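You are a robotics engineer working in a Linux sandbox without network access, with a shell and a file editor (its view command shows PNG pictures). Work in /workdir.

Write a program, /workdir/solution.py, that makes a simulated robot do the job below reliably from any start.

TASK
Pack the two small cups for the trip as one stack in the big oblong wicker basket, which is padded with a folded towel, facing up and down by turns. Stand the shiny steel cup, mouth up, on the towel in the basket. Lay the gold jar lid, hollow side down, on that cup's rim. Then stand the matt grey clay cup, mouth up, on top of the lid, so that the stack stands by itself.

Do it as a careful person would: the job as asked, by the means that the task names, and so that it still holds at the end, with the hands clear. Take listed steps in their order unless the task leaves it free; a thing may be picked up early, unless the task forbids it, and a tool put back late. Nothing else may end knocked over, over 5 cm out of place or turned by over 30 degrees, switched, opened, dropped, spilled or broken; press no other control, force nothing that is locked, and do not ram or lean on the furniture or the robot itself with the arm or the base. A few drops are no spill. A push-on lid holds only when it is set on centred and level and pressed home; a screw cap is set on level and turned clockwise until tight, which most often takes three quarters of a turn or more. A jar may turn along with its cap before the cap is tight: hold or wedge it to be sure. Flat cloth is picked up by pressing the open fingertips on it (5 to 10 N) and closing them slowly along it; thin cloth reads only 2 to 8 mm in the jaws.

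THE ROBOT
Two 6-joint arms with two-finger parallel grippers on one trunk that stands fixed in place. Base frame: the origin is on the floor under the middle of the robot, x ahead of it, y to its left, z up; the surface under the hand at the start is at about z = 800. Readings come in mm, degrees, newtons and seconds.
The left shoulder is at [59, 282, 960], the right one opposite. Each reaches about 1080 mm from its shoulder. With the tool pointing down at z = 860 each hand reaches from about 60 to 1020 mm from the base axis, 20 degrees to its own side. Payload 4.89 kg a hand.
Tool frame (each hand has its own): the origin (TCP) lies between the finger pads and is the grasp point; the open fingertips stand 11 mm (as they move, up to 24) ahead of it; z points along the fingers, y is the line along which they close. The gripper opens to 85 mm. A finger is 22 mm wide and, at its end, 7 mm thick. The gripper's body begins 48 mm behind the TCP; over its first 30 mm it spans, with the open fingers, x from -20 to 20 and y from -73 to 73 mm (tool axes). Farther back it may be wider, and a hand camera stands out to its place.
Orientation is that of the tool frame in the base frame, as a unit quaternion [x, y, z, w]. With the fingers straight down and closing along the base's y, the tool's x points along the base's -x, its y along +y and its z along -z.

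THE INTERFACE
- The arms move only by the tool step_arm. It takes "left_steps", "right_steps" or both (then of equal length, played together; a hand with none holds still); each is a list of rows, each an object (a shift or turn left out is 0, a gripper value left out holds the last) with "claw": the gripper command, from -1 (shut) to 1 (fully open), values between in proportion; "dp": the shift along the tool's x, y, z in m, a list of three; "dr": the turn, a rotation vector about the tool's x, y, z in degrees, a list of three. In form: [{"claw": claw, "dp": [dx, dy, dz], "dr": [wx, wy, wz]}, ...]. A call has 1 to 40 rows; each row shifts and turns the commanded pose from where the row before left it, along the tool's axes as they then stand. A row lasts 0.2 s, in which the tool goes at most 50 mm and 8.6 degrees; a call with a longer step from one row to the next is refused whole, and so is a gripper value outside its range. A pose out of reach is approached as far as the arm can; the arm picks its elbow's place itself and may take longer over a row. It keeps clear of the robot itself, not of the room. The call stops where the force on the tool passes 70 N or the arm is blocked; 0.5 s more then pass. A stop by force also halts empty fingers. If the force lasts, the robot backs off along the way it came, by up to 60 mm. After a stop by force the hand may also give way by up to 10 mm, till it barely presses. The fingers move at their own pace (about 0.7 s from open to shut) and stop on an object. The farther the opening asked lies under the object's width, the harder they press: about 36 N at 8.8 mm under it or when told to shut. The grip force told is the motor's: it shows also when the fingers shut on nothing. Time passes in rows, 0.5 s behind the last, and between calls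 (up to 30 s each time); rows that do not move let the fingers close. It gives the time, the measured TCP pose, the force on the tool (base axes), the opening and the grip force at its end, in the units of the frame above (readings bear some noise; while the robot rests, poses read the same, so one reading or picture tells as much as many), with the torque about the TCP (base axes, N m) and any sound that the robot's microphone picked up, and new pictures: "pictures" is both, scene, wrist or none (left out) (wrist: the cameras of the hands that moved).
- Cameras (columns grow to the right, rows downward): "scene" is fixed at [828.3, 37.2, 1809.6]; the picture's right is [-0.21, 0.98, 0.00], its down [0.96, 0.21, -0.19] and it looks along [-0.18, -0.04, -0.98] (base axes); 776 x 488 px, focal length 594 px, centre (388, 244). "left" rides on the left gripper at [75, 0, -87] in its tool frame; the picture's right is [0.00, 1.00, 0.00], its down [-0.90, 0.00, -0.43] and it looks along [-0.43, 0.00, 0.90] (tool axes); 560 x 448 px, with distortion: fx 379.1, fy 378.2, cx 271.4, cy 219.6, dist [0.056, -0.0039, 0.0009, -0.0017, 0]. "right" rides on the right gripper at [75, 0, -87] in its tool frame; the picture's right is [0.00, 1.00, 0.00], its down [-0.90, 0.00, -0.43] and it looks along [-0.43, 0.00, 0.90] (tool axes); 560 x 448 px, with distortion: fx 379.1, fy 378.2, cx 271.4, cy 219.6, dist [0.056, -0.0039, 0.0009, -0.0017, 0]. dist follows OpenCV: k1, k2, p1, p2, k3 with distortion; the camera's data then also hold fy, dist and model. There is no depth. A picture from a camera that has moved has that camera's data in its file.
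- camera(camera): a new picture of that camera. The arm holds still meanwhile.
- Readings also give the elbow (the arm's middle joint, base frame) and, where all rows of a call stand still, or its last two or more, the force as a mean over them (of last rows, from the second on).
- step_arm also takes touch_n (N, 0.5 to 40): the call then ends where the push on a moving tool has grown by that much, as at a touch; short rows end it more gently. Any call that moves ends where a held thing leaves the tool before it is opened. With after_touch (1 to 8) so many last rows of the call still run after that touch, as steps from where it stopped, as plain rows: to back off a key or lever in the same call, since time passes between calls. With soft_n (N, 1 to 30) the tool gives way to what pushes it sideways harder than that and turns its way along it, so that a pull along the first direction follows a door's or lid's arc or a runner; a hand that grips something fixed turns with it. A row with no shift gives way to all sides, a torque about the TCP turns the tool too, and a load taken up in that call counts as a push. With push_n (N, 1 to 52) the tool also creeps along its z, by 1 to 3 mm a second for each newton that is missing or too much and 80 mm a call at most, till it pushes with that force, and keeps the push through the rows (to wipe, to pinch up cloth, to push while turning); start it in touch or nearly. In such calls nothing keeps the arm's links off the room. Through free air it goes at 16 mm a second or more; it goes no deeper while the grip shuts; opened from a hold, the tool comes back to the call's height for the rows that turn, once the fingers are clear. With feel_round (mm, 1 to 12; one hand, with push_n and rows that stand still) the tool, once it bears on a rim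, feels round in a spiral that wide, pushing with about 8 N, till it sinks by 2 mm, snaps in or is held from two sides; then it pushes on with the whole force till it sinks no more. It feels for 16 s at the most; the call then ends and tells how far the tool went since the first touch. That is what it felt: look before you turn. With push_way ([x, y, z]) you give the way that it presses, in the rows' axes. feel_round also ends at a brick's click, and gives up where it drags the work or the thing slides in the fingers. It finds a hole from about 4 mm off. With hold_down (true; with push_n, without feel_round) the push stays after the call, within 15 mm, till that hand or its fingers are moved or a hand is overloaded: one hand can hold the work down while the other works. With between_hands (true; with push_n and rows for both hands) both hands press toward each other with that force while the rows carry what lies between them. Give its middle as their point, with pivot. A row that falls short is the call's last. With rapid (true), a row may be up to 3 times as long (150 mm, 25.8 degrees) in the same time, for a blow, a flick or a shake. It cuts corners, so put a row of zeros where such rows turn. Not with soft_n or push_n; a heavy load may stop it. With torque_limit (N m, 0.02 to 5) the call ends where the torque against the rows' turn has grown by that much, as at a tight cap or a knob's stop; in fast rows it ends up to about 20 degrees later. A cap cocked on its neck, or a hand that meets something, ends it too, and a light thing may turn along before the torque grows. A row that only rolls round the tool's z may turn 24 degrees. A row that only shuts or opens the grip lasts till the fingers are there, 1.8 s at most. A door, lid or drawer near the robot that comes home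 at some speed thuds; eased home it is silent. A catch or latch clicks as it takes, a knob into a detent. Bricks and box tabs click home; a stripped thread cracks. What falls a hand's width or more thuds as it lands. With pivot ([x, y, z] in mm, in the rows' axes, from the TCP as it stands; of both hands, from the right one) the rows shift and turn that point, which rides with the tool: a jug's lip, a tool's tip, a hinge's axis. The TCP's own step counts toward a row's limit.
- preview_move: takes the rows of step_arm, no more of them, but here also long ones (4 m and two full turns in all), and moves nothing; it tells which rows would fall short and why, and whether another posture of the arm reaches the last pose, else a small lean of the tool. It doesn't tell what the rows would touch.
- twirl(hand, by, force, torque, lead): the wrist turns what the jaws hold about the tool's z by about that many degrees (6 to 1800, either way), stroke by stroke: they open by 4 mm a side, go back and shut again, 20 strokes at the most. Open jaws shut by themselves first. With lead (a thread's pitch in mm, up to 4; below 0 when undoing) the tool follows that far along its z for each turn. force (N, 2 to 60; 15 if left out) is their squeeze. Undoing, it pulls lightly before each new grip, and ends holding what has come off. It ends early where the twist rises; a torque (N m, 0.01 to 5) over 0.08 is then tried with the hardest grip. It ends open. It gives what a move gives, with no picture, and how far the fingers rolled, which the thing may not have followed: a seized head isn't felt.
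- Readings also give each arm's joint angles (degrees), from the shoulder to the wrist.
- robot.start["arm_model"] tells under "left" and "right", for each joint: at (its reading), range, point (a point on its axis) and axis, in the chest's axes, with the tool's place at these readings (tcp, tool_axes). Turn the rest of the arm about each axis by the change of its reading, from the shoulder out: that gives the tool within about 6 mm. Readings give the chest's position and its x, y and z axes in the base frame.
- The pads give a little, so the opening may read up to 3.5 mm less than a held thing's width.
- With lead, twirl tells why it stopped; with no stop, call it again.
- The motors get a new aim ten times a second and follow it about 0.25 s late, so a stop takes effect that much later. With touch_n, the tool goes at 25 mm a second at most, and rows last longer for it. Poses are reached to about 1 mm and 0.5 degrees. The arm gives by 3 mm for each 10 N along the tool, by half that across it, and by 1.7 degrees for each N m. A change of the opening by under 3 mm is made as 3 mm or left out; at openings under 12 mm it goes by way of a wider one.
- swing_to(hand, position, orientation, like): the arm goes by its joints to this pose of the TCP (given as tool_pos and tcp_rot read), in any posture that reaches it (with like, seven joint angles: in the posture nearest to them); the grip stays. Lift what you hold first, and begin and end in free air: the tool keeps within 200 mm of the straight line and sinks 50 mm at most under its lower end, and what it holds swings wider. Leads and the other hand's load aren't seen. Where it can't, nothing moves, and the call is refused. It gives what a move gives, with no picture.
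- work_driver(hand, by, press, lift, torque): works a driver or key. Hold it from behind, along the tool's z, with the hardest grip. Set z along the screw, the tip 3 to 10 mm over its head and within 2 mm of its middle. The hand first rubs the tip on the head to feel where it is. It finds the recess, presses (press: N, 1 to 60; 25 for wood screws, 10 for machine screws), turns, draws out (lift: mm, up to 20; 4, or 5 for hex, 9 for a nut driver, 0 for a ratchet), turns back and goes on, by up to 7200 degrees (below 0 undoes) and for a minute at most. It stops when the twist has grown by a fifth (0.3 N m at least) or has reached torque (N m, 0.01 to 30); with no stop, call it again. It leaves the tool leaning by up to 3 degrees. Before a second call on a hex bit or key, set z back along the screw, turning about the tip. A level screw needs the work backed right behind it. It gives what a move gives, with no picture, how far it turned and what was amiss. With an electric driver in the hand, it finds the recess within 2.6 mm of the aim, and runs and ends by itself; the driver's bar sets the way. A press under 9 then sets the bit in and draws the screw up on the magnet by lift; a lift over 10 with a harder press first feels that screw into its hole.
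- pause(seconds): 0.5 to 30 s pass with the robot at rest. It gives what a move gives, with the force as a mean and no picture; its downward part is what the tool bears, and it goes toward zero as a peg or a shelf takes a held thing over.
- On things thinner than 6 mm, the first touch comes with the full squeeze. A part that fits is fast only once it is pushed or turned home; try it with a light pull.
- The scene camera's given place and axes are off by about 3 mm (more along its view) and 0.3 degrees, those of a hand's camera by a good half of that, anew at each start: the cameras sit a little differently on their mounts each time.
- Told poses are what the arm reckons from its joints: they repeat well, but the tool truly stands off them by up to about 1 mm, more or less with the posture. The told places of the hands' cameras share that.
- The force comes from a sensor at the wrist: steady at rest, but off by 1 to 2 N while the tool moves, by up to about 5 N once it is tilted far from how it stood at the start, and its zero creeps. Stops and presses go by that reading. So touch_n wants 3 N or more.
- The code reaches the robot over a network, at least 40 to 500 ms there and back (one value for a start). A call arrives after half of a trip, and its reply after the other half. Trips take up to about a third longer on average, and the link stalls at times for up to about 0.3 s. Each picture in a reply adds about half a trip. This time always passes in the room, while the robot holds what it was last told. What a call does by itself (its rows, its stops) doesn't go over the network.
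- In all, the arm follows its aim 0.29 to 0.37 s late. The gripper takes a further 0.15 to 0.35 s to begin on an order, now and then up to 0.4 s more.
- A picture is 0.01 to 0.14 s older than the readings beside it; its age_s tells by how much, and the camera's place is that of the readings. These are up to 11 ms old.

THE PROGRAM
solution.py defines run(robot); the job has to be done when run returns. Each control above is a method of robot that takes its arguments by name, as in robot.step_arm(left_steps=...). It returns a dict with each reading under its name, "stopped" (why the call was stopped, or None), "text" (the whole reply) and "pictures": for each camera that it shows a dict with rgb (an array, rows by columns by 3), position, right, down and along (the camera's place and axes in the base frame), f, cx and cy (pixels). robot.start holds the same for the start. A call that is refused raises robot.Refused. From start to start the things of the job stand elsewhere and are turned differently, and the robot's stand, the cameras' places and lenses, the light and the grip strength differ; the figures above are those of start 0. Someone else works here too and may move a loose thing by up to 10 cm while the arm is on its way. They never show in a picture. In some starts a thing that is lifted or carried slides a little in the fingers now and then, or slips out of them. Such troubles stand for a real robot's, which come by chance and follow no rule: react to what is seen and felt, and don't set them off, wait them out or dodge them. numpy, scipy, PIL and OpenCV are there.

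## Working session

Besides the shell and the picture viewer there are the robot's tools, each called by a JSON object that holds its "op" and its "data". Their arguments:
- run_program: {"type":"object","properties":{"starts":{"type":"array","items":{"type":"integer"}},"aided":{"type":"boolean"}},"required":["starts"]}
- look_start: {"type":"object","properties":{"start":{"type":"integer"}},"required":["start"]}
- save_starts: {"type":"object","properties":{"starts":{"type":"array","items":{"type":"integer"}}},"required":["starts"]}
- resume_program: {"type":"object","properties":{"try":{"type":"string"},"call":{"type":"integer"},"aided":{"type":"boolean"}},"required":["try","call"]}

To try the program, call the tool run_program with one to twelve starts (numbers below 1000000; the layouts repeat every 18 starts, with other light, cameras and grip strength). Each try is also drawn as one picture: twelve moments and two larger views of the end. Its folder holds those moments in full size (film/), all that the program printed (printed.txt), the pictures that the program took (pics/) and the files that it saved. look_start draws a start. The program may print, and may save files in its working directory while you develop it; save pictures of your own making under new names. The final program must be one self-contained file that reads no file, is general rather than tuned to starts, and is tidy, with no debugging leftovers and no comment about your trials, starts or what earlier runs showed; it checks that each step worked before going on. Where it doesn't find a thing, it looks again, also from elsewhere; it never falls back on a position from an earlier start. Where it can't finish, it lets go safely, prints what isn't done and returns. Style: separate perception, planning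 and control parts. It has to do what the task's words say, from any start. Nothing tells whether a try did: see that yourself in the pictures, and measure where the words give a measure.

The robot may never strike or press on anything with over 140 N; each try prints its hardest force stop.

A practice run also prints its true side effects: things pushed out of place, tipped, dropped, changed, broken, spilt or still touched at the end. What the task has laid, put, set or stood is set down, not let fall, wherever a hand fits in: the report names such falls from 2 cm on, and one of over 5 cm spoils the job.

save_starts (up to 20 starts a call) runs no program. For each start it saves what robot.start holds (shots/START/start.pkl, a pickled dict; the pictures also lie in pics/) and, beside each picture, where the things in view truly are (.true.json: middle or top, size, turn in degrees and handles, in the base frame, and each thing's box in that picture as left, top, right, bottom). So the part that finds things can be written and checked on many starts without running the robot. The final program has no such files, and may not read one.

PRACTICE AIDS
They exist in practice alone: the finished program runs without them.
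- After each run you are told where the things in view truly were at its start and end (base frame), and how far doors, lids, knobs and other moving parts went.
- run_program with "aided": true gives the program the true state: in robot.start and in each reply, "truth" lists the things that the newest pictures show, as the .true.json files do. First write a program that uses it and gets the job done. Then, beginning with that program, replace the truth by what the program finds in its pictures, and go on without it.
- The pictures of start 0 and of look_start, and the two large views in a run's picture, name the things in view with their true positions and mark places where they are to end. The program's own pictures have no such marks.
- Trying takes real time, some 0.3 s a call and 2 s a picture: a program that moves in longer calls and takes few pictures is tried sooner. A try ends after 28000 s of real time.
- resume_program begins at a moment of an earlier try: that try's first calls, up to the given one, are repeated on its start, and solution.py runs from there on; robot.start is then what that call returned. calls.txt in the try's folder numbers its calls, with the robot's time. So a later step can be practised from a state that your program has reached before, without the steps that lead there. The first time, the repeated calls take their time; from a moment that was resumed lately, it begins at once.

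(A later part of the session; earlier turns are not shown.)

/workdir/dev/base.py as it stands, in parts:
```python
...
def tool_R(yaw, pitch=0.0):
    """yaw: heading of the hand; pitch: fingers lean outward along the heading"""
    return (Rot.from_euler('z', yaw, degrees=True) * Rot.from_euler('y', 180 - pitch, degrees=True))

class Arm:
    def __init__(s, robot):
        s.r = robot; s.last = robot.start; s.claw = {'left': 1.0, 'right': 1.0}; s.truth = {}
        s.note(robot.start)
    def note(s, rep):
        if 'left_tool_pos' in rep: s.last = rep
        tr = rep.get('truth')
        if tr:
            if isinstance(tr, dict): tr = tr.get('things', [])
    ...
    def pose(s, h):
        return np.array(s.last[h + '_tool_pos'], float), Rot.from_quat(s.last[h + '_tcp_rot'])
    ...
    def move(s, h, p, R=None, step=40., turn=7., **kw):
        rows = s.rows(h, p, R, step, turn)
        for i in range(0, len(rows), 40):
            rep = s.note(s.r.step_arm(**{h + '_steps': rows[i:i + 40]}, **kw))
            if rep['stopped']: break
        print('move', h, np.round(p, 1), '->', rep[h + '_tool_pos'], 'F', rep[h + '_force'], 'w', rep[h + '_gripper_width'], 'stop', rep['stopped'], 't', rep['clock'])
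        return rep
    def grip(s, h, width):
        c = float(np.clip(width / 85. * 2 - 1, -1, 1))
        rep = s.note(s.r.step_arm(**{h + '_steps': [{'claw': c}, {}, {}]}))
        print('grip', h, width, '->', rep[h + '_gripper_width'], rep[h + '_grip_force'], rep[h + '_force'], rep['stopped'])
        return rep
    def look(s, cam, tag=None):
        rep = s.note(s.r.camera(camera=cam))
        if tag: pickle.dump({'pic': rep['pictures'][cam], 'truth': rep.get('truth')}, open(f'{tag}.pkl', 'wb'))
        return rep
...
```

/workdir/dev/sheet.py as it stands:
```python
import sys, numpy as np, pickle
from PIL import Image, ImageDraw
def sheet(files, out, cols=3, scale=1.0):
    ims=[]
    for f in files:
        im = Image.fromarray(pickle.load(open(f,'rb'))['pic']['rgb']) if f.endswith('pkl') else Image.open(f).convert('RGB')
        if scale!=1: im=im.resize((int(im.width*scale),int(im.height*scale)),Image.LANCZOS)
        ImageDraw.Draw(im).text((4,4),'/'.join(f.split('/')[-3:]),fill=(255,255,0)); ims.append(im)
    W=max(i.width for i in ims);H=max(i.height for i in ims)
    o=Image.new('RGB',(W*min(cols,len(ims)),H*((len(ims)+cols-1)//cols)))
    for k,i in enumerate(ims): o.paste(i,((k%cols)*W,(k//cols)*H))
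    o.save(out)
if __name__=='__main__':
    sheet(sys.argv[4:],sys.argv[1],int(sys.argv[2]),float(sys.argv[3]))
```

{"op": "run_program", "data": {"starts": [0,8], "aided": true}}

```text
start 0: the program ran to its end; ended at 162 s after 109 calls; force stops 0; side effects: none; picture: runs/004_start0/film.png
truly, at the start (base frame, mm): dosing cup middle [850.0, -50.0, 830.0], turned 0.0 degrees; folded tea towel middle [800.0, 230.0, 816.0], turned 0.0 degrees; lid middle [750.0, -30.0, 807.0], turned 0.0 degrees; unfired clay cup middle [850.0, -150.0, 828.0], turned 0.0 degrees; banding wheel head middle [557.0, 270.0, 885.0], turned to -0.0 degrees (shut 0.0, open 360.0); banding wheel middle [550.0, 270.0, 830.0], turned 90.0 degrees; stapler arm middle [470.0, -319.0, 841.0], turned to -0.0 degrees (shut 0.0, open 9.0); plain terracotta pot middle [500.0, 430.0, 846.0], turned 0.0 degrees; cone of red wool middle [690.0, 470.0, 865.0], turned 0.0 degrees; wicker basket middle [800.0, 230.0, 865.0], turned 90.0 degrees; stapler middle [470.0, -320.0, 816.0], turned 90.0 degrees; tape dispenser middle [570.0, -320.0, 836.0], turned 95.0 degrees; card reader middle [620.0, -183.0, 827.0], turned 90.0 degrees; slip brush middle [453.0, 130.0, 804.0], turned 0.0 degrees; card reader five key middle [661.0, -183.0, 831.0], slid to -0.0 (shut 0.0, open 2.0); white slip tin middle [650.0, 50.0, 809.0], turned 0.0 degrees
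truly, at the end (base frame, mm): dosing cup middle [800.0, 230.0, 855.0], turned -1.0 degrees; folded tea towel middle [800.0, 230.0, 816.0], turned 0.0 degrees; lid middle [800.0, 230.0, 883.0], turned -1.0 degrees; unfired clay cup middle [800.0, 230.0, 918.0], turned 0.0 degrees; banding wheel head middle [557.0, 270.0, 885.0], turned to -0.0 degrees (shut 0.0, open 360.0); stapler arm middle [470.0, -319.0, 841.0], turned to -0.0 degrees (shut 0.0, open 9.0); tape dispenser middle [570.0, -320.0, 836.0], turned 95.0 degrees; banding wheel middle [550.0, 270.0, 830.0], turned 90.0 degrees; stapler middle [470.0, -320.0, 816.0], turned 90.0 degrees; cone of red wool middle [690.0, 470.0, 865.0], turned 0.0 degrees; card reader middle [620.0, -183.0, 827.0], turned 90.0 degrees; wicker basket middle [800.0, 230.0, 865.0], turned 90.0 degrees; card reader five key middle [661.0, -183.0, 831.0], slid to -0.0 (shut 0.0, open 2.0); card reader cancel key middle [693.0, -199.0, 825.0], slid to -0.0 (shut 0.0, open 2.0); calculator 7 key middle [780.0, -316.0, 824.0], slid to -0.0 (shut 0.0, open 3.0); card reader enter key middle [693.0, -166.0, 825.0], slid to -0.0 (shut 0.0, open 2.0)
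truly, parts that move: banding wheel head turns from 0 (shut) to 360 (open) degrees: -0 at the start, -0 to -0 on the way, -0 at the end; stapler arm turns from 0 (shut) to 9 (open) degrees: -0 at the start, -0 to -0 on the way, -0 at the end; card reader five key slides from 0 (shut) to 2 (open) mm: -0 at the start, -0 to -0 on the way, -0 at the end; calculator minus key slides from 0 (shut) to 3 (open) mm: -0 at the start, -0 to -0 on the way, -0 at the end; calculator plus key slides from 0 (shut) to 3 (open) mm: -0 at the start, -0 to -0 on the way, -0 at the end; calculator times key slides from 0 (shut) to 3 (open) mm: -0 at the start, -0 to -0 on the way, -0 at the end; calculator clear key slides from 0 (shut) to 3 (open) mm: -0 at the start, -0 to -0 on the way, -0 at the end; card reader enter key slides from 0 (shut) to 2 (open) mm: -0 at the start, -0 to -0 on the way, -0 at the end
7.7
grip right 85 -> 85.1 0.1 [-0.1, 1.0, -0.7] None
move right [689.4 -99.9 904.6] -> [690.3, -99.7, 905.0] F [0.3, 0.7, -1.2] w 85.1 stop None t 130.7
   TRUE dosing cup ([800.0, 230.0, 855.0], 0, [825.0, 885.0])
   TRUE lid ([800.0, 230.0, 885.0], 3, [876.0, 894.0])
   TRUE unfired clay cup ([689.0, -99.0, 828.0], 0, [800.0, 855.0])
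move right [ 560. -350. 1050.] -> [560.0, -349.3, 1050.5] F [0.5, 0.2, -0.9] w 85.1 stop None t 133.3
move left [ 639.  -69. 1000.] -> [638.3, -69.1, 999.7] F [-0.3, -0.4, -0.2] w 84.7 stop None t 136.3
grip left 85 -> 84.7 0.0 [-0.2, 0.0, -0.2] None
move left [689. -99. 925.] -> [689.5, -98.6, 924.9] F [-0.1, -0.8, 0.5] w 84.7 stop None t 139.3
   TRUE unfired clay cup ([689.0, -99.0, 828.0], 0, [800.0, 855.0])
move left [689. -99. 845.] -> [689.1, -98.9, 845.1] F [-0.2, -0.7, 0.3] w 84.7 stop None t 141.5
   TRUE unfired clay cup ([689.0, -99.0, 828.0], 0, [800.0, 855.0])
grip left 58 -> 66.0 25.3 [0.0, -0.5, 0.8] None
move left [689. -99. 920.] -> [689.2, -98.7, 919.9] F [-0.2, -0.2, -0.5] w 66.0 stop None t 145.1
   TRUE unfired clay cup ([689.0, -99.0, 902.0], 1, [874.0, 930.0])
move left [659.2 -98.7 990. ] -> [659.2, -98.8, 990.4] F [-0.2, -0.4, -0.8] w 66.0 stop None t 146.9
move left [800. 230. 990.] -> [800.9, 229.4, 991.3] F [-0.4, -1.1, -1.0] w 66.0 stop None t 150.7
move left [800. 230. 952.] -> [799.9, 229.9, 952.2] F [0.0, -0.5, -1.0] w 66.0 stop None t 152.3
   TRUE unfired clay cup ([800.0, 230.0, 934.0], 1, [906.0, 962.0])
   offset [-0.1 -0.1 18.2]
move left [800. 230. 922.] -> [800.1, 230.1, 935.6] F [0.1, -0.8, 0.0] w 66.0 stop stopped in row 11 (left hand): the force on the tool changed by as much as was asked; the commanded pose now lies on the row's line, as far along as the tool got t 155.5
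grip left 85 -> 84.7 0.0 [0.1, -0.8, 0.5] None
move left [800.1 230.2 995.9] -> [799.9, 230.0, 995.4] F [0.1, -0.5, -0.2] w 84.7 stop None t 158.4
   TRUE dosing cup ([800.0, 230.0, 855.0], 0, [825.0, 885.0])
   TRUE lid ([800.0, 230.0, 883.0], 1, [876.0, 891.0])
   TRUE unfired clay cup ([800.0, 230.0, 918.0], 1, [890.0, 946.0])
move left [ 770.  230. 1020.] -> [770.3, 230.1, 1020.6] F [0.0, -0.8, 0.4] w 84.7 stop None t 159.6
move left [ 600.  300. 1050.] -> [599.3, 299.7, 1048.8] F [0.0, -0.6, 0.1] w 84.7 stop None t 161.6
FINAL
   TRUE dosing cup ([800.0, 230.0, 855.0], 0, [825.0, 885.0])
   TRUE lid ([800.0, 230.0, 883.0], 1, [876.0, 891.0])
   TRUE unfired clay cup ([800.0, 230.0, 918.0], 1, [890.0, 946.0])

start 8: the program ran to its end; ended at 164 s after 107 calls; force stops 0; side effects: raw cup was dropped, not set down; picture: runs/004_start8/film.png
truly, at the start (base frame, mm): dosing cup middle [950.0, -150.0, 830.0], turned 0.0 degrees; folded tea towel middle [900.0, 130.0, 816.0], turned 0.0 degrees; lid middle [850.0, -130.0, 807.0], turned 0.0 degrees; unfired clay cup middle [950.0, -250.0, 828.0], turned 0.0 degrees; banding wheel head middle [657.0, 170.0, 885.0], turned to -0.0 degrees (shut 0.0, open 360.0); banding wheel middle [650.0, 170.0, 830.0], turned 90.0 degrees; slip brush middle [553.0, 30.0, 804.0], turned 0.0 degrees; plain terracotta pot middle [600.0, 330.0, 846.0], turned 0.0 degrees; stapler arm middle [570.0, -419.0, 841.0], turned to -0.0 degrees (shut 0.0, open 9.0); sheet of wrapping paper middle [640.0, -150.0, 800.0], its own corners [[763.0, -246.0, 800.0], [756.0, -46.0, 800.0], [517.0, -54.0, 801.0], [524.0, -254.0, 800.0]], 100% lying open; stapler middle [570.0, -420.0, 816.0], turned 90.0 degrees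; card reader middle [720.0, -283.0, 827.0], turned 90.0 degrees; white slip tin middle [750.0, -50.0, 809.0], turned 0.0 degrees; card reader five key middle [761.0, -283.0, 831.0], slid to -0.0 (shut 0.0, open 2.0); tape dispenser middle [670.0, -420.0, 836.0], turned 95.0 degrees; spare jar lid middle [570.0, 470.0, 872.0], turned -90.0 degrees
truly, at the end (base frame, mm): dosing cup middle [904.0, 127.0, 855.0], turned 7.0 degrees; folded tea towel middle [900.0, 130.0, 816.0], turned 0.0 degrees; lid middle [902.0, 132.0, 892.0], turned 2.0 degrees; unfired clay cup middle [745.0, -187.0, 828.0], turned 16.0 degrees; card reader five key middle [761.0, -284.0, 831.0], slid to -0.0 (shut 0.0, open 2.0); card reader enter key middle [793.0, -268.0, 825.0], slid to -0.0 (shut 0.0, open 2.0); card reader middle [720.0, -284.0, 827.0], turned 89.0 degrees; card reader cancel key middle [793.0, -301.0, 825.0], slid to -0.0 (shut 0.0, open 2.0); sheet of wrapping paper middle [640.0, -150.0, 800.0], its own corners [[763.0, -246.0, 800.0], [756.0, -46.0, 800.0], [517.0, -54.0, 801.0], [524.0, -254.0, 800.0]], 100% lying open; stapler arm middle [570.0, -419.0, 841.0], turned to -0.0 degrees (shut 0.0, open 9.0); white slip tin middle [750.0, -50.0, 809.0], turned 0.0 degrees; calculator clear key middle [880.0, -323.0, 824.0], slid to -0.0 (shut 0.0, open 3.0); stapler middle [570.0, -420.0, 816.0], turned 90.0 degrees; calculator times key middle [911.0, -323.0, 824.0], slid to -0.0 (shut 0.0, open 3.0); calculator 9 key middle [880.0, -354.0, 824.0], slid to -0.0 (shut 0.0, open 3.0); tape dispenser middle [670.0, -420.0, 836.0], turned 95.0 degrees
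truly, parts that move: banding wheel head turns from 0 (shut) to 360 (open) degrees: -0 at the start, -0 to -0 on the way, -0 at the end; stapler arm turns from 0 (shut) to 9 (open) degrees: -0 at the start, -0 to -0 on the way, -0 at the end; card reader five key slides from 0 (shut) to 2 (open) mm: -0 at the start, -0 to -0 on the way, -0 at the end; calculator minus key slides from 0 (shut) to 3 (open) mm: -0 at the start, -0 to -0 on the way, -0 at the end; calculator plus key slides from 0 (shut) to 3 (open) mm: -0 at the start, -0 to -0 on the way, -0 at the end; calculator times key slides from 0 (shut) to 3 (open) mm: -0 at the start, -0 to -0 on the way, -0 at the end; calculator clear key slides from 0 (shut) to 3 (open) mm: -0 at the start, -0 to -0 on the way, -0 at the end; card reader enter key slides from 0 (shut) to 2 (open) mm: -0 at the start, -0 to -0 on the way, -0 at the end
RUE unfired clay cup ([951.0, -246.0, 901.0], 1, [873.0, 930.0])
move right [ 790. -200.  920.] -> [789.7, -199.2, 919.4] F [0.5, -0.5, -0.4] w 64.1 stop None t 135.7
move right [ 790. -200.  860.] -> [790.0, -200.4, 859.5] F [0.0, 0.1, -0.2] w 64.1 stop None t 137.3
   TRUE unfired clay cup ([789.0, -200.0, 848.0], 1, [820.0, 876.0])
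   offset [ 1.  -0.4 11.5]
!!!! SLID unfired clay cup [ 1.  -0.4 -6. ] 1
move right [ 790. -200.  830.] -> [790.2, -200.4, 839.5] F [0.3, -1.9, 0.9] w 64.1 stop stopped in row 13 (right hand): the force on the tool changed by as much as was asked; the commanded pose now lies on the row's line, as far along as the tool got t 140.9
grip right 85 -> 85.3 0.2 [0.0, -1.3, 0.2] None
move right [ 790.2 -200.4  899.4] -> [790.3, -200.5, 899.7] F [1.2, -0.9, -0.6] w 85.3 stop None t 144.1
   TRUE dosing cup ([904.0, 127.0, 855.0], 0, [825.0, 885.0])
   TRUE lid ([902.0, 132.0, 892.0], 0, [885.0, 899.0])
   TRUE unfired clay cup ([789.0, -200.0, 828.0], 0, [800.0, 855.0])
move right [ 560. -350. 1050.] -> [559.8, -350.7, 1049.3] F [0.6, 0.1, 0.1] w 85.3 stop None t 146.8
move left [ 739. -170. 1000.] -> [738.6, -170.5, 1000.2] F [-0.3, 0.3, -0.4] w 84.7 stop None t 150.4
grip left 85 -> 84.7 0.0 [-0.4, -0.1, 0.3] None
move left [ 789. -200.  925.] -> [776.8, -192.0, 941.2] F [-0.6, 0.2, 0.2] w 84.7 stop None t 153.5
   TRUE unfired clay cup ([789.0, -200.0, 828.0], 0, [800.0, 855.0])
move left [ 789. -200.  845.] -> [788.7, -200.7, 845.2] F [-0.6, 0.3, 0.1] w 84.7 stop None t 156.1
   TRUE unfired clay cup ([789.0, -200.0, 828.0], 0, [800.0, 855.0])
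grip left 58 -> 65.2 20.4 [-0.5, -0.5, 0.6] None
move left [ 789. -200.  920.] -> [787.6, -198.9, 881.9] F [-0.7, 0.1, -1.1] w 65.2 stop None t 160.4
   TRUE unfired clay cup ([788.0, -198.0, 864.0], 1, [836.0, 892.0])
move left [ 757.6 -198.9  990. ] -> [759.0, -197.3, 979.0] F [-0.3, 0.1, -0.3] w 54.8 stop stopped in row 5 (left hand): the held thing left the tool; the commanded pose is now the measured one t 163.0
!!!! LOST in carry unfired clay cup [66.0, -414.0, 1385.1]
left joints allow a turn about the tool's z of: [170.0, -170.0]
chest position: [0.0, -0.1, 960.0]
chest axes: [[1.0, 0.0, 0.0], [0.0, 1.0, 0.0], [0.0, 0.0, 1.0]]
heard: thud
stopped in row 5 (left hand): the held thing left the tool; the commanded pose is now the measured one {'name': 'unfired clay cup', 'centre': [745.0, -187.0, 828.0], 'size': [68.0, 65.0, 55.0], 'yaw': 16.0, 'tilt': 0, 'foot_top_z': [800.0, 855.0]}
```

```bash
cd /workdir/runs; grep -E "FEEL|!!!!|####|stopped" 004_start0/printed.txt | cut -c1-260; echo; sed -n 1,85p 004_start8/printed.txt | grep -v "^grip.* 85 ->" | sed 's/stop None//; s/stopped in row/STOP/; s/(.* hand): the force.*got//' | cut -c1-230
```

```text
###### dosing cup
!!!! MOVED dosing cup [850. -50. 830.] [912. -46. 830.] at down
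move right [ 690. -100.  835.] -> [690.1, -99.2, 850.4] F [0.8, 0.4, 0.0] w 67.1 stop stopped in row 10 (right hand): the force on the tool changed by as much as was asked; the commanded pose now lies on the row's line, as far along as the tool got t 25.5
move left [800. 230. 860.] -> [799.7, 229.5, 875.0] F [-0.1, -0.8, 0.7] w 66.4 stop stopped in row 11 (left hand): the force on the tool changed by as much as was asked; the commanded pose now lies on the row's line, as far along as the tool got t 54.8
###### lid
move left [800. 229. 894.] -> [800.1, 228.5, 908.3] F [0.0, -0.5, 1.4] w 60.7 stop stopped in row 12 (left hand): the force on the tool changed by as much as was asked; the commanded pose now lies on the row's line, as far along as the tool got t 83.7
FEEL [799.8, 230.9, 905.7] [-0.5, -3.0, 5.9] None chest axes: [[1.0, 0.0, 0.0002], [0.0, 1.0, 0.0001], [-0.0002, -0.0001, 1.0]] 101.1
###### unfired clay cup
move right [ 690. -100.  830.] -> [689.4, -99.9, 844.6] F [0.1, 0.6, -0.6] w 66.4 stop stopped in row 11 (right hand): the force on the tool changed by as much as was asked; the commanded pose now lies on the row's line, as far along as the tool got t 127.7
move left [800. 230. 922.] -> [800.1, 230.1, 935.6] F [0.1, -0.8, 0.0] w 66.0 stop stopped in row 11 (left hand): the force on the tool changed by as much as was asked; the commanded pose now lies on the row's line, as far along as the tool got t 155.5

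###### dosing cup
move right [ 950. -150.  930.] -> [948.9, -150.1, 929.2] F [0.1, -0.9, 0.2] w 85.3  t 4.5
   TRUE dosing cup ([950.0, -150.0, 830.0], 0, [800.0, 860.0])
move right [ 950. -150.  850.] -> [951.1, -149.8, 850.3] F [0.5, 0.0, 1.0] w 85.3  t 6.8
   TRUE dosing cup ([1005.0, -159.0, 830.0], 0, [800.0, 860.0])
!!!! MOVED dosing cup [ 950. -150.  830.] [1005. -159.  830.] at down
move right [ 950. -150.  950.] -> [949.1, -150.9, 949.9] F [0.6, -1.0, -0.3] w 85.3  t 8.6
move right [1005. -159.  930.] -> [988.2, -156.8, 935.1] F [0.1, -0.4, 1.1] w 85.3  t 11.4
   TRUE dosing cup ([1005.0, -159.0, 830.0], 0, [800.0, 860.0])
move right [1005. -159.  850.] -> [1004.7, -159.1, 850.3] F [0.3, -0.3, 0.6] w 85.3  t 13.6
   TRUE dosing cup ([1005.0, -159.0, 830.0], 0, [800.0, 860.0])
grip right 58 -> 67.3 16.9 [0.7, -1.0, 1.2] None
move right [1005. -159.  925.] -> [1003.8, -159.2, 859.7] F [0.0, 0.3, -0.7] w 67.3  t 17.1
   TRUE dosing cup ([1004.0, -158.0, 839.0], 0, [809.0, 869.0])
move right [ 790. -200.  925.] -> [789.5, -200.2, 924.3] F [0.8, 0.1, -0.7] w 66.7  t 20.2
move right [ 790. -200.  865.] -> [790.5, -200.2, 865.7] F [-0.1, -0.4, -0.2] w 66.1  t 21.8
   TRUE dosing cup ([789.0, -200.0, 845.0], 2, [814.0, 876.0])
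   offset [ 1.5 -0.2 20.7]
move right [ 790. -200.  835.] -> [790.5, -200.4, 851.3] F [0.6, -0.5, 0.5] w 66.1 stop STOP 10  t 24.7
move right [ 790.5 -200.5  911.3] -> [790.6, -200.4, 911.7] F [0.3, -1.2, -1.1] w 85.3  t 27.9
   TRUE dosing cup ([790.0, -199.0, 830.0], 0, [800.0, 860.0])
   TRUE lid ([850.0, -130.0, 807.0], 0, [800.0, 814.0])
   TRUE unfired clay cup ([950.0, -250.0, 828.0], 0, [800.0, 855.0])
move right [ 560. -350. 1050.] -> [559.8, -348.8, 1049.9] F [0.3, 0.3, 0.2] w 85.3  t 30.7
move left [ 740. -169. 1000.] -> [739.1, -169.2, 1001.1] F [-0.8, 0.5, 0.1] w 85.3  t 33.6
move left [ 790. -199.  930.] -> [774.6, -189.7, 948.7] F [-0.3, 0.6, 0.2] w 85.3  t 36.6
   TRUE dosing cup ([790.0, -199.0, 830.0], 0, [800.0, 860.0])
move left [ 790. -199.  850.] -> [791.0, -198.5, 850.2] F [-0.4, 0.2, -0.3] w 85.3  t 39.1
   TRUE dosing cup ([790.0, -199.0, 830.0], 0, [800.0, 860.0])
grip left 58 -> 67.3 17.3 [-0.6, -0.4, 1.0] None
move left [ 790. -199.  925.] -> [788.9, -197.2, 887.1] F [-0.7, 0.6, -0.6] w 67.3  t 42.6
   TRUE dosing cup ([789.0, -197.0, 867.0], 1, [836.0, 897.0])
move left [ 758.9 -197.2  995. ] -> [762.4, -196.3, 973.0] F [-0.4, 0.3, -0.7] w 67.3  t 44.8
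move left [900. 130. 995.] -> [900.8, 129.4, 996.1] F [-1.2, 0.1, -0.5] w 67.3  t 48.6
move left [900. 130. 890.] -> [900.2, 129.6, 890.4] F [-0.7, 0.4, -0.2] w 67.3  t 51.2
   TRUE dosing cup ([900.0, 130.0, 870.0], 1, [840.0, 900.0])
   offset [ 0.2 -0.4 20.4]
move left [900. 130. 860.] -> [899.9, 129.4, 875.3] F [-0.7, 0.0, 0.8] w 67.3 stop STOP 10  t 54.2
move left [899.9 129.4 935.3] -> [899.5, 130.2, 935.3] F [-0.6, 0.0, -0.4] w 85.3  t 57.2
   TRUE dosing cup ([899.0, 130.0, 855.0], 0, [825.0, 885.0])
   TRUE lid ([850.0, -130.0, 807.0], 0, [800.0, 814.0])
   TRUE unfired clay cup ([950.0, -250.0, 828.0], 0, [800.0, 855.0])
move left [ 870.  130. 1020.] -> [870.6, 130.1, 1019.6] F [-0.6, 0.3, -0.1] w 85.3  t 58.8
move left [ 600.  300. 1050.] -> [600.0, 300.3, 1051.2] F [-0.3, 0.0, 0.3] w 85.3  t 61.7
###### lid
move left [ 800. -100. 1000.] -> [800.8, -98.8, 997.2] F [-0.9, 0.7, -0.2] w 85.3  t 65.9
move left [ 850. -130.  884.] -> [850.0, -130.0, 885.3] F [-0.9, 1.1, 0.2] w 85.3  t 70.1
   TRUE lid ([850.0, -130.0, 807.0], 0, [800.0, 814.0])
move left [ 850. -130.  824.] -> [850.4, -130.2, 823.4] F [-1.0, 0.3, 0.2] w 85.3  t 72.1
   TRUE lid ([850.0, -130.0, 807.0], 0, [800.0, 814.0])
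grip left 53 -> 60.9 20.6 [-0.1, 0.6, 2.5] None
move left [ 850. -130.  899.] -> [850.1, -130.4, 897.9] F [-1.0, 0.8, -0.4] w 60.9  t 76.6
   TRUE lid ([850.0, -130.0, 882.0], 1, [874.0, 889.0])
move left [ 820.1 -130.4  969. ] -> [820.6, -130.2, 969.3] F [-0.7, 0.3, -0.5] w 60.9  t 78.5
move left [899. 130. 969.] -> [898.4, 130.8, 970.1] F [-0.8, 0.2, -0.5] w 60.9  t 81.6
move left [899. 130. 924.] -> [898.4, 129.0, 924.1] F [-0.4, 0.4, 0.2] w 60.9  t 83.5
   TRUE lid ([898.0, 129.0, 907.0], 0, [900.0, 915.0])
   offset [ 0.4  0.  17.1]
move left [899. 130. 894.] -> [899.9, 130.2, 908.5] F [-1.3, 0.3, 0.7] w 60.9 stop STOP 11  t 86.8
FEEL [902.4, 131.0, 907.6] [-1.8, 2.3, 5.6] None chest axes: [[1.0, 0.0, 0.0002], [0.0, 1.0, 0.0], [-0.0002, 0.0, 1.0]] 104.2
   TRUE dosing cup ([904.0, 127.0, 855.0], 0, [825.0, 885.0])
   TRUE lid ([902.0, 132.0, 892.0], 0, [884.0, 899.0])
move left [902.3 131.  967.6] -> [902.4, 130.1, 964.4] F [-0.6, 0.1, -1.0] w 84.7  t 107.9
   TRUE dosing cup ([904.0, 127.0, 855.0], 0, [825.0, 885.0])
   TRUE lid ([902.0, 132.0, 892.0], 0, [885.0, 899.0])
   TRUE unfired clay cup ([950.0, -250.0, 828.0], 0, [800.0, 855.0])
move left [ 869.  130. 1020.] -> [868.9, 130.2, 1019.4] F [-0.1, 0.1, -0.2] w 84.7  t 109.3
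move left [ 600.  300. 1050.] -> [600.5, 300.9, 1050.9] F [0.4, 0.0, 0.2] w 84.7  t 112.0
###### unfired clay cup
move right [ 950. -250.  925.] -> [949.5, -249.2, 924.5] F [0.8, -1.0, -0.8] w 85.3  t 116.6
   TRUE unfired clay cup ([950.0, -250.0, 828.0], 0, [800.0, 855.0])
move right [ 950. -250.  845.] -> [950.5, -250.4, 845.7] F [-0.5, -0.3, 0.3] w 85.3  t 118.9
   TRUE unfired clay cup ([950.0, -250.0, 828.0], 0, [800.0, 855.0])
grip right 58 -> 64.7 20.4 [-0.5, -0.2, 0.7] None
move right [ 950. -250.  920.] -> [949.5, -249.7, 919.1] F [0.7, 0.1, -0.7] w 57.7 stop STOP 4 (right hand): the held thing left the tool; the commanded pose is now the measured one t 123.4
   TRUE unfired clay cup ([950.0, -247.0, 828.0], 0, [800.0, 855.0])
!!!! LOST at lift unfired clay cup  [410.0, -398.1, 1200.0]
```

```bash
cd /workdir; sed -i "s/^        print('move'/        if VERBOSE: print('move'/; s/^        print('grip'/        if VERBOSE: print('grip'/; s/^class Arm:/VERBOSE = False\nclass Arm:/" dev/base.py
cat > dev/e4.py <<'EOF'
S, L, C, T = 'dosing cup', 'lid', 'unfired clay cup', 'folded tea towel'
def run(robot):
    a = Arm(robot); h = 'right'
    def P(nm): return np.array(a.truth[nm]['centre'], float)
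    steel, home = P(S), P(L)
    out = []
    for yaw in (0, 6.4, 12.9, 19.3):
        R = tool_R(yaw, 0); ydir = R.apply([0, 1, 0])
        p = P(L); a.grip(h, 80)
        a.move(h, [p[0], p[1], 900], R); a.move(h, [p[0], p[1], 821], R); a.grip(h, 53)
        a.move(h, [p[0], p[1], 895], R)
        for d in (11, 9, 8, 7, 6, 5, 4, 3):
            t = steel + ydir * d
            a.move(h, [t[0], t[1], 887], R); a.move(h, [t[0], t[1], 870], R, step=1, touch_n=3)
            q = a.pose(h)[0]
            a.grip(h, 68); a.look(h, f'y{yaw}_d{d}')
            tilt = a.truth[L]['tilt']
            out.append(f'yaw {yaw} d {d} real {(q - steel) @ ydir:.1f} lid {P(L) - steel} tilt {tilt} cup {P(S)}')
            a.grip(h, 53); a.move(h, q + [0, 0, 6], R)
            if tilt > 1: break
        a.move(h, [t[0], t[1], 905], R); a.move(h, [home[0], home[1], 905], R); a.move(h, [home[0], home[1], 835], R)
        a.move(h, [home[0], home[1], 810], R, step=1, touch_n=3); a.grip(h, 80); a.move(h, [home[0], home[1], 900], R); a.look(h)
    print('\n'.join(out))
EOF
cat dev/base.py dev/e4.py > solution.py
```

```text
(no output)
```

{"op": "run_program", "data": {"starts": [0], "aided": true}}

```text
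start 0: the program ran to its end; ended at 289 s after 198 calls; force stops 0; side effects: none; picture: runs/005_start0/film.png
truly, at the start (base frame, mm): dosing cup middle [850.0, -50.0, 830.0], turned 0.0 degrees; folded tea towel middle [800.0, 230.0, 816.0], turned 0.0 degrees; lid middle [750.0, -30.0, 807.0], turned 0.0 degrees; unfired clay cup middle [850.0, -150.0, 828.0], turned 0.0 degrees; banding wheel head middle [557.0, 270.0, 885.0], turned to -0.0 degrees (shut 0.0, open 360.0); banding wheel middle [550.0, 270.0, 830.0], turned 90.0 degrees; stapler arm middle [470.0, -319.0, 841.0], turned to -0.0 degrees (shut 0.0, open 9.0); plain terracotta pot middle [500.0, 430.0, 846.0], turned 0.0 degrees; cone of red wool middle [690.0, 470.0, 865.0], turned 0.0 degrees; wicker basket middle [800.0, 230.0, 865.0], turned 90.0 degrees; stapler middle [470.0, -320.0, 816.0], turned 90.0 degrees; tape dispenser middle [570.0, -320.0, 836.0], turned 95.0 degrees; card reader middle [620.0, -183.0, 827.0], turned 90.0 degrees; slip brush middle [453.0, 130.0, 804.0], turned 0.0 degrees; card reader five key middle [661.0, -183.0, 831.0], slid to -0.0 (shut 0.0, open 2.0); white slip tin middle [650.0, 50.0, 809.0], turned 0.0 degrees
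truly, at the end (base frame, mm): dosing cup middle [840.0, -57.0, 830.0], turned -31.0 degrees; folded tea towel middle [800.0, 230.0, 816.0], turned 0.0 degrees; lid middle [840.0, -56.0, 865.0], turned -7.0 degrees; unfired clay cup middle [850.0, -150.0, 828.0], turned 0.0 degrees; white slip tin middle [650.0, 50.0, 809.0], turned 0.0 degrees; card reader enter key middle [693.0, -166.0, 825.0], slid to -0.0 (shut 0.0, open 2.0); banding wheel head middle [557.0, 270.0, 885.0], turned to -0.0 degrees (shut 0.0, open 360.0); card reader five key middle [661.0, -183.0, 831.0], slid to -0.0 (shut 0.0, open 2.0); card reader cancel key middle [693.0, -199.0, 825.0], slid to -0.0 (shut 0.0, open 2.0); calculator clear key middle [780.0, -223.0, 824.0], slid to -0.0 (shut 0.0, open 3.0); calculator times key middle [811.0, -223.0, 824.0], slid to -0.0 (shut 0.0, open 3.0); card reader middle [620.0, -183.0, 827.0], turned 90.0 degrees; calculator minus key middle [842.0, -224.0, 824.0], slid to -0.0 (shut 0.0, open 3.0); sheet of wrapping paper middle [540.0, -50.0, 800.0], its own corners [[663.0, -146.0, 800.0], [656.0, 54.0, 800.0], [417.0, 46.0, 801.0], [424.0, -154.0, 800.0]], 100% lying open; calculator 9 key middle [780.0, -254.0, 824.0], slid to -0.0 (shut 0.0, open 3.0); calculator plus key middle [873.0, -224.0, 824.0], slid to -0.0 (shut 0.0, open 3.0)
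truly, parts that move: banding wheel head turns from 0 (shut) to 360 (open) degrees: -0 at the start, -0 to -0 on the way, -0 at the end; stapler arm turns from 0 (shut) to 9 (open) degrees: -0 at the start, -0 to -0 on the way, -0 at the end; card reader five key slides from 0 (shut) to 2 (open) mm: -0 at the start, -0 to -0 on the way, -0 at the end; card reader enter key slides from 0 (shut) to 2 (open) mm: -0 at the start, -0 to -0 on the way, -0 at the end; card reader cancel key slides from 0 (shut) to 2 (open) mm: -0 at the start, -0 to -0 on the way, -0 at the end; calculator clear key slides from 0 (shut) to 3 (open) mm: -0 at the start, -0 to -0 on the way, -0 at the end; calculator times key slides from 0 (shut) to 3 (open) mm: -0 at the start, -0 to -0 on the way, -0 at the end; calculator minus key slides from 0 (shut) to 3 (open) mm: -0 at the start, -0 to -0 on the way, -0 at the end
yaw 0 d 11 real 11.1 lid [ 0. 11. 37.] tilt 1 cup [850. -50. 830.]
yaw 0 d 9 real 8.3 lid [ 0.  8. 37.] tilt 0 cup [850. -50. 830.]
yaw 0 d 8 real 7.5 lid [ 0.  8. 37.] tilt 0 cup [850. -50. 830.]
yaw 0 d 7 real 7.6 lid [ 0.  8. 37.] tilt 0 cup [850. -50. 830.]
yaw 0 d 6 real 6.3 lid [-1.  6. 37.] tilt 0 cup [850. -50. 830.]
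yaw 0 d 5 real 5.2 lid [-1.  5. 37.] tilt 0 cup [850. -50. 830.]
yaw 0 d 4 real 3.7 lid [ 0.  4. 37.] tilt 0 cup [850. -50. 830.]
yaw 0 d 3 real 2.9 lid [ 0.  3. 37.] tilt 0 cup [850. -50. 830.]
yaw 6.4 d 11 real 10.6 lid [-1. 11. 37.] tilt 0 cup [850. -50. 830.]
yaw 6.4 d 9 real 9.7 lid [-1. 10. 37.] tilt 0 cup [850. -50. 830.]
yaw 6.4 d 8 real 7.5 lid [ 0.  8. 37.] tilt 0 cup [850. -50. 830.]
yaw 6.4 d 7 real 7.3 lid [ 0.  7. 37.] tilt 0 cup [850. -50. 830.]
yaw 6.4 d 6 real 6.3 lid [ 0.  6. 37.] tilt 0 cup [850. -50. 830.]
yaw 6.4 d 5 real 5.0 lid [ 0.  5. 37.] tilt 0 cup [850. -50. 830.]
yaw 6.4 d 4 real 3.7 lid [ 0.  4. 37.] tilt 0 cup [850. -50. 830.]
yaw 6.4 d 3 real 3.2 lid [ 0.  3. 37.] tilt 0 cup [850. -50. 830.]
yaw 12.9 d 11 real 11.1 lid [-3. 11. 37.] tilt 1 cup [850. -50. 830.]
yaw 12.9 d 9 real 9.5 lid [-3.  9. 37.] tilt 0 cup [850. -50. 830.]
yaw 12.9 d 8 real 8.1 lid [-3.  8. 37.] tilt 0 cup [850. -50. 830.]
yaw 12.9 d 7 real 7.1 lid [-2.  7. 37.] tilt 0 cup [850. -50. 830.]
yaw 12.9 d 6 real 6.2 lid [-2.  6. 37.] tilt 0 cup [850. -50. 830.]
yaw 12.9 d 5 real 4.9 lid [-3.  5. 37.] tilt 0 cup [850. -50. 830.]
yaw 12.9 d 4 real 4.0 lid [-1.  4. 37.] tilt 0 cup [850. -50. 830.]
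yaw 12.9 d 3 real 2.8 lid [ 0.  1. 34.] tilt 35 cup [850. -50. 830.]
yaw 19.3 d 11 real 10.9 lid [ 2. -5. 33.] tilt 78 cup [852. -55. 830.]
```

```bash
cd /workdir; cat > dev/e5.py <<'EOF'
S, L, C, T = 'dosing cup', 'lid', 'unfired clay cup', 'folded tea towel'
def run(robot):
    a = Arm(robot); h = 'right'
    def P(nm): return np.array(a.truth[nm]['centre'], float)
    steel, home, clay = P(S), P(L), P(C)
    out = []
    R = tool_R(12.9, 0); ydir = R.apply([0, 1, 0])
    p = P(L); a.grip(h, 80)
    a.move(h, [p[0], p[1], 900], R); a.move(h, [p[0], p[1], 821], R); a.grip(h, 53)
    a.move(h, [p[0], p[1], 895], R)
    t = steel + ydir * 6
    a.move(h, [t[0], t[1], 887], R); a.move(h, [t[0], t[1], 870], R, step=1, touch_n=3)
    q = a.pose(h)[0]; lid = q.copy(); out.append(f'lid d {(q - steel) @ ydir:.1f}')
    a.grip(h, 85); a.move(h, q + [0, 0, 40], R)
    a.move(h, [clay[0], clay[1], 920], R); a.move(h, [clay[0], clay[1], 845], R); a.grip(h, 57)
    a.move(h, [clay[0], clay[1], 930], R)
    for e in (3, 5, 7, 9, 11, 1, 0, -1, -2, -3, -4, -5, -6):
        t = lid + ydir * e
        a.move(h, [t[0], t[1], 925], R); a.move(h, [t[0], t[1], 905], R, step=1, touch_n=3)
        q = a.pose(h)[0]
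        a.grip(h, 74); robot.pause(seconds=2); a.look(h, f'e{e}')
        tl = a.truth[L]['tilt']; tc = a.truth[C]['tilt']
        out.append(f'e {e} real {(q - lid) @ ydir:.1f} z {q[2]} lid {P(L) - steel} {tl} clay {P(C) - steel} {tc}')
        a.grip(h, 57); a.move(h, q + [0, 0, 6], R)
    print('\n'.join(out))
EOF
cat dev/base.py dev/e5.py > solution.py
```

```text
(no output)
```

{"op": "run_program", "data": {"starts": [0], "aided": true}}

```text
start 0: the program ran to its end; ended at 161 s after 104 calls; force stops 0; side effects: raw cup is still touched; picture: runs/006_start0/film.png
truly, at the start (base frame, mm): dosing cup middle [850.0, -50.0, 830.0], turned 0.0 degrees; folded tea towel middle [800.0, 230.0, 816.0], turned 0.0 degrees; lid middle [750.0, -30.0, 807.0], turned 0.0 degrees; unfired clay cup middle [850.0, -150.0, 828.0], turned 0.0 degrees; banding wheel head middle [557.0, 270.0, 885.0], turned to -0.0 degrees (shut 0.0, open 360.0); banding wheel middle [550.0, 270.0, 830.0], turned 90.0 degrees; stapler arm middle [470.0, -319.0, 841.0], turned to -0.0 degrees (shut 0.0, open 9.0); plain terracotta pot middle [500.0, 430.0, 846.0], turned 0.0 degrees; cone of red wool middle [690.0, 470.0, 865.0], turned 0.0 degrees; wicker basket middle [800.0, 230.0, 865.0], turned 90.0 degrees; stapler middle [470.0, -320.0, 816.0], turned 90.0 degrees; tape dispenser middle [570.0, -320.0, 836.0], turned 95.0 degrees; card reader middle [620.0, -183.0, 827.0], turned 90.0 degrees; slip brush middle [453.0, 130.0, 804.0], turned 0.0 degrees; card reader five key middle [661.0, -183.0, 831.0], slid to -0.0 (shut 0.0, open 2.0); white slip tin middle [650.0, 50.0, 809.0], turned 0.0 degrees
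truly, at the end (base frame, mm): dosing cup middle [850.0, -50.0, 830.0], turned 0.0 degrees; folded tea towel middle [800.0, 230.0, 816.0], turned 0.0 degrees; lid middle [849.0, -42.0, 867.0], turned 0.0 degrees; unfired clay cup middle [850.0, -49.0, 906.0], turned 0.0 degrees; banding wheel head middle [557.0, 270.0, 885.0], turned to -0.0 degrees (shut 0.0, open 360.0); calculator minus key middle [842.0, -224.0, 824.0], slid to -0.0 (shut 0.0, open 3.0); calculator plus key middle [873.0, -224.0, 824.0], slid to -0.0 (shut 0.0, open 3.0); calculator times key middle [811.0, -223.0, 824.0], slid to -0.0 (shut 0.0, open 3.0); calculator 3 key middle [842.0, -255.0, 824.0], slid to -0.0 (shut 0.0, open 3.0); calculator equals key middle [873.0, -255.0, 824.0], slid to -0.0 (shut 0.0, open 3.0); calculator 6 key middle [811.0, -254.0, 824.0], slid to -0.0 (shut 0.0, open 3.0); banding wheel middle [550.0, 270.0, 830.0], turned 90.0 degrees; white slip tin middle [650.0, 50.0, 809.0], turned 0.0 degrees; desk calculator middle [800.0, -270.0, 816.0], turned 90.0 degrees; calculator 2 key middle [842.0, -286.0, 824.0], slid to -0.0 (shut 0.0, open 3.0); calculator double zero key middle [873.0, -286.0, 824.0], slid to -0.0 (shut 0.0, open 3.0)
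truly, parts that move: banding wheel head turns from 0 (shut) to 360 (open) degrees: -0 at the start, -0 to -0 on the way, -0 at the end; stapler arm turns from 0 (shut) to 9 (open) degrees: -0 at the start, -0 to -0 on the way, -0 at the end; card reader five key slides from 0 (shut) to 2 (open) mm: -0 at the start, -0 to -0 on the way, -0 at the end; card reader enter key slides from 0 (shut) to 2 (open) mm: -0 at the start, -0 to -0 on the way, -0 at the end; card reader cancel key slides from 0 (shut) to 2 (open) mm: -0 at the start, -0 to -0 on the way, -0 at the end; calculator clear key slides from 0 (shut) to 3 (open) mm: -0 at the start, -0 to -0 on the way, -0 at the end; calculator times key slides from 0 (shut) to 3 (open) mm: -0 at the start, -0 to -0 on the way, -0 at the end; calculator minus key slides from 0 (shut) to 3 (open) mm: -0 at the start, -0 to -0 on the way, -0 at the end
lid d 6.2
e 3 real 2.8 z 919.8 lid [-1.  7. 37.] 0 clay [-1.  9. 72.] 0
e 5 real 4.7 z 920.0 lid [-1.  7. 37.] 0 clay [-1. 11. 72.] 0
e 7 real 7.6 z 920.1 lid [-1.  7. 37.] 0 clay [-2. 14. 72.] 0
e 9 real 8.8 z 920.6 lid [-1.  7. 37.] 0 clay [-2. 15. 72.] 0
e 11 real 10.8 z 920.8 lid [-1.  7. 37.] 0 clay [-2. 17. 72.] 0
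e 1 real 1.0 z 921.0 lid [-1.  7. 37.] 0 clay [ 0.  7. 72.] 0
e 0 real 0.2 z 921.5 lid [-1.  7. 37.] 0 clay [ 0.  6. 72.] 0
e -1 real -0.7 z 921.9 lid [-1.  7. 37.] 0 clay [ 0.  6. 72.] 0
e -2 real -2.1 z 922.0 lid [-1.  7. 37.] 3 clay [ 1.  2. 72.] 3
e -3 real -3.1 z 922.5 lid [-1.  7. 37.] 2 clay [ 1.  1. 71.] 2
e -4 real -4.0 z 922.5 lid [-1.  7. 37.] 3 clay [ 1.  0. 71.] 3
e -5 real -4.6 z 922.8 lid [-1.  7. 37.] 2 clay [ 1.  0. 71.] 2
e -6 real -5.6 z 923.2 lid [-1.  7. 37.] 2 clay [ 1. -1. 71.] 2
```

```bash
cd /workdir/runs/004_start8; sed -n 86,100p printed.txt | cut -c1-200; ls *.pkl | tail -14 | tr '\n' ' '; python3 ../../dev/sheet.py ../../tmp/a.png 4 0.7 $(ls *.pkl | tail -14 | sed -n '1,2p;4,5p;7p;12,14p')
```

```text
right joints allow a turn about the tool's z of: [170.0, -170.0]
chest position: [-0.1, -0.1, 960.0]
chest axes: [[1.0, 0.0, 0.0001], [0.0, 1.0, 0.0], [-0.0001, 0.0, 1.0]]
stopped in row 4 (right hand): the held thing left the tool; the commanded pose is now the measured one {'name': 'unfired clay cup', 'centre': [950.0, -247.0, 828.0], 'size': [68.0, 65.0, 55.0], 'yaw'
grip right 85 -> 85.3 0.1 [0.3, -0.6, -1.0] None
move right [ 950. -247.  925.] -> [949.2, -246.5, 924.5] F [0.5, -0.6, -0.6] w 85.3 stop None t 126.5
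   TRUE unfired clay cup ([950.0, -247.0, 828.0], 0, [800.0, 855.0])
move right [ 950. -247.  845.] -> [950.3, -247.3, 845.5] F [-0.5, -0.9, 0.5] w 85.3 stop None t 128.8
   TRUE unfired clay cup ([950.0, -247.0, 828.0], 0, [800.0, 855.0])
grip right 58 -> 64.7 20.2 [-0.8, -0.8, 0.4] None
move right [ 950. -247.  920.] -> [951.2, -247.1, 919.7] F [1.1, 0.2, -2.1] w 64.7 stop None t 133.2
   TRUE unfired clay cup ([951.0, -246.0, 901.0], 1, [873.0, 930.0])
move right [ 790. -200.  920.] -> [789.7, -199.2, 919.4] F [0.5, -0.5, -0.4] w 64.1 stop None t 135.7
move right [ 790. -200.  860.] -> [790.0, -200.4, 859.5] F [0.0, 0.1, -0.2] w 64.1 stop None t 137.3
   TRUE unfired clay cup ([789.0, -200.0, 848.0], 1, [820.0, 876.0])
26_right_over.pkl 27_right_down.pkl 28_right_lifted.pkl 29_right_over.pkl 30_right_down.pkl 31_right_lifted.pkl 32_right_before.pkl 33_right_after.pkl 34_right_park.pkl 35_left_high.pkl 36_left_over.pkl 37_left_down.pkl 38_left_lifted.pkl 39_left_lost.pkl 
```

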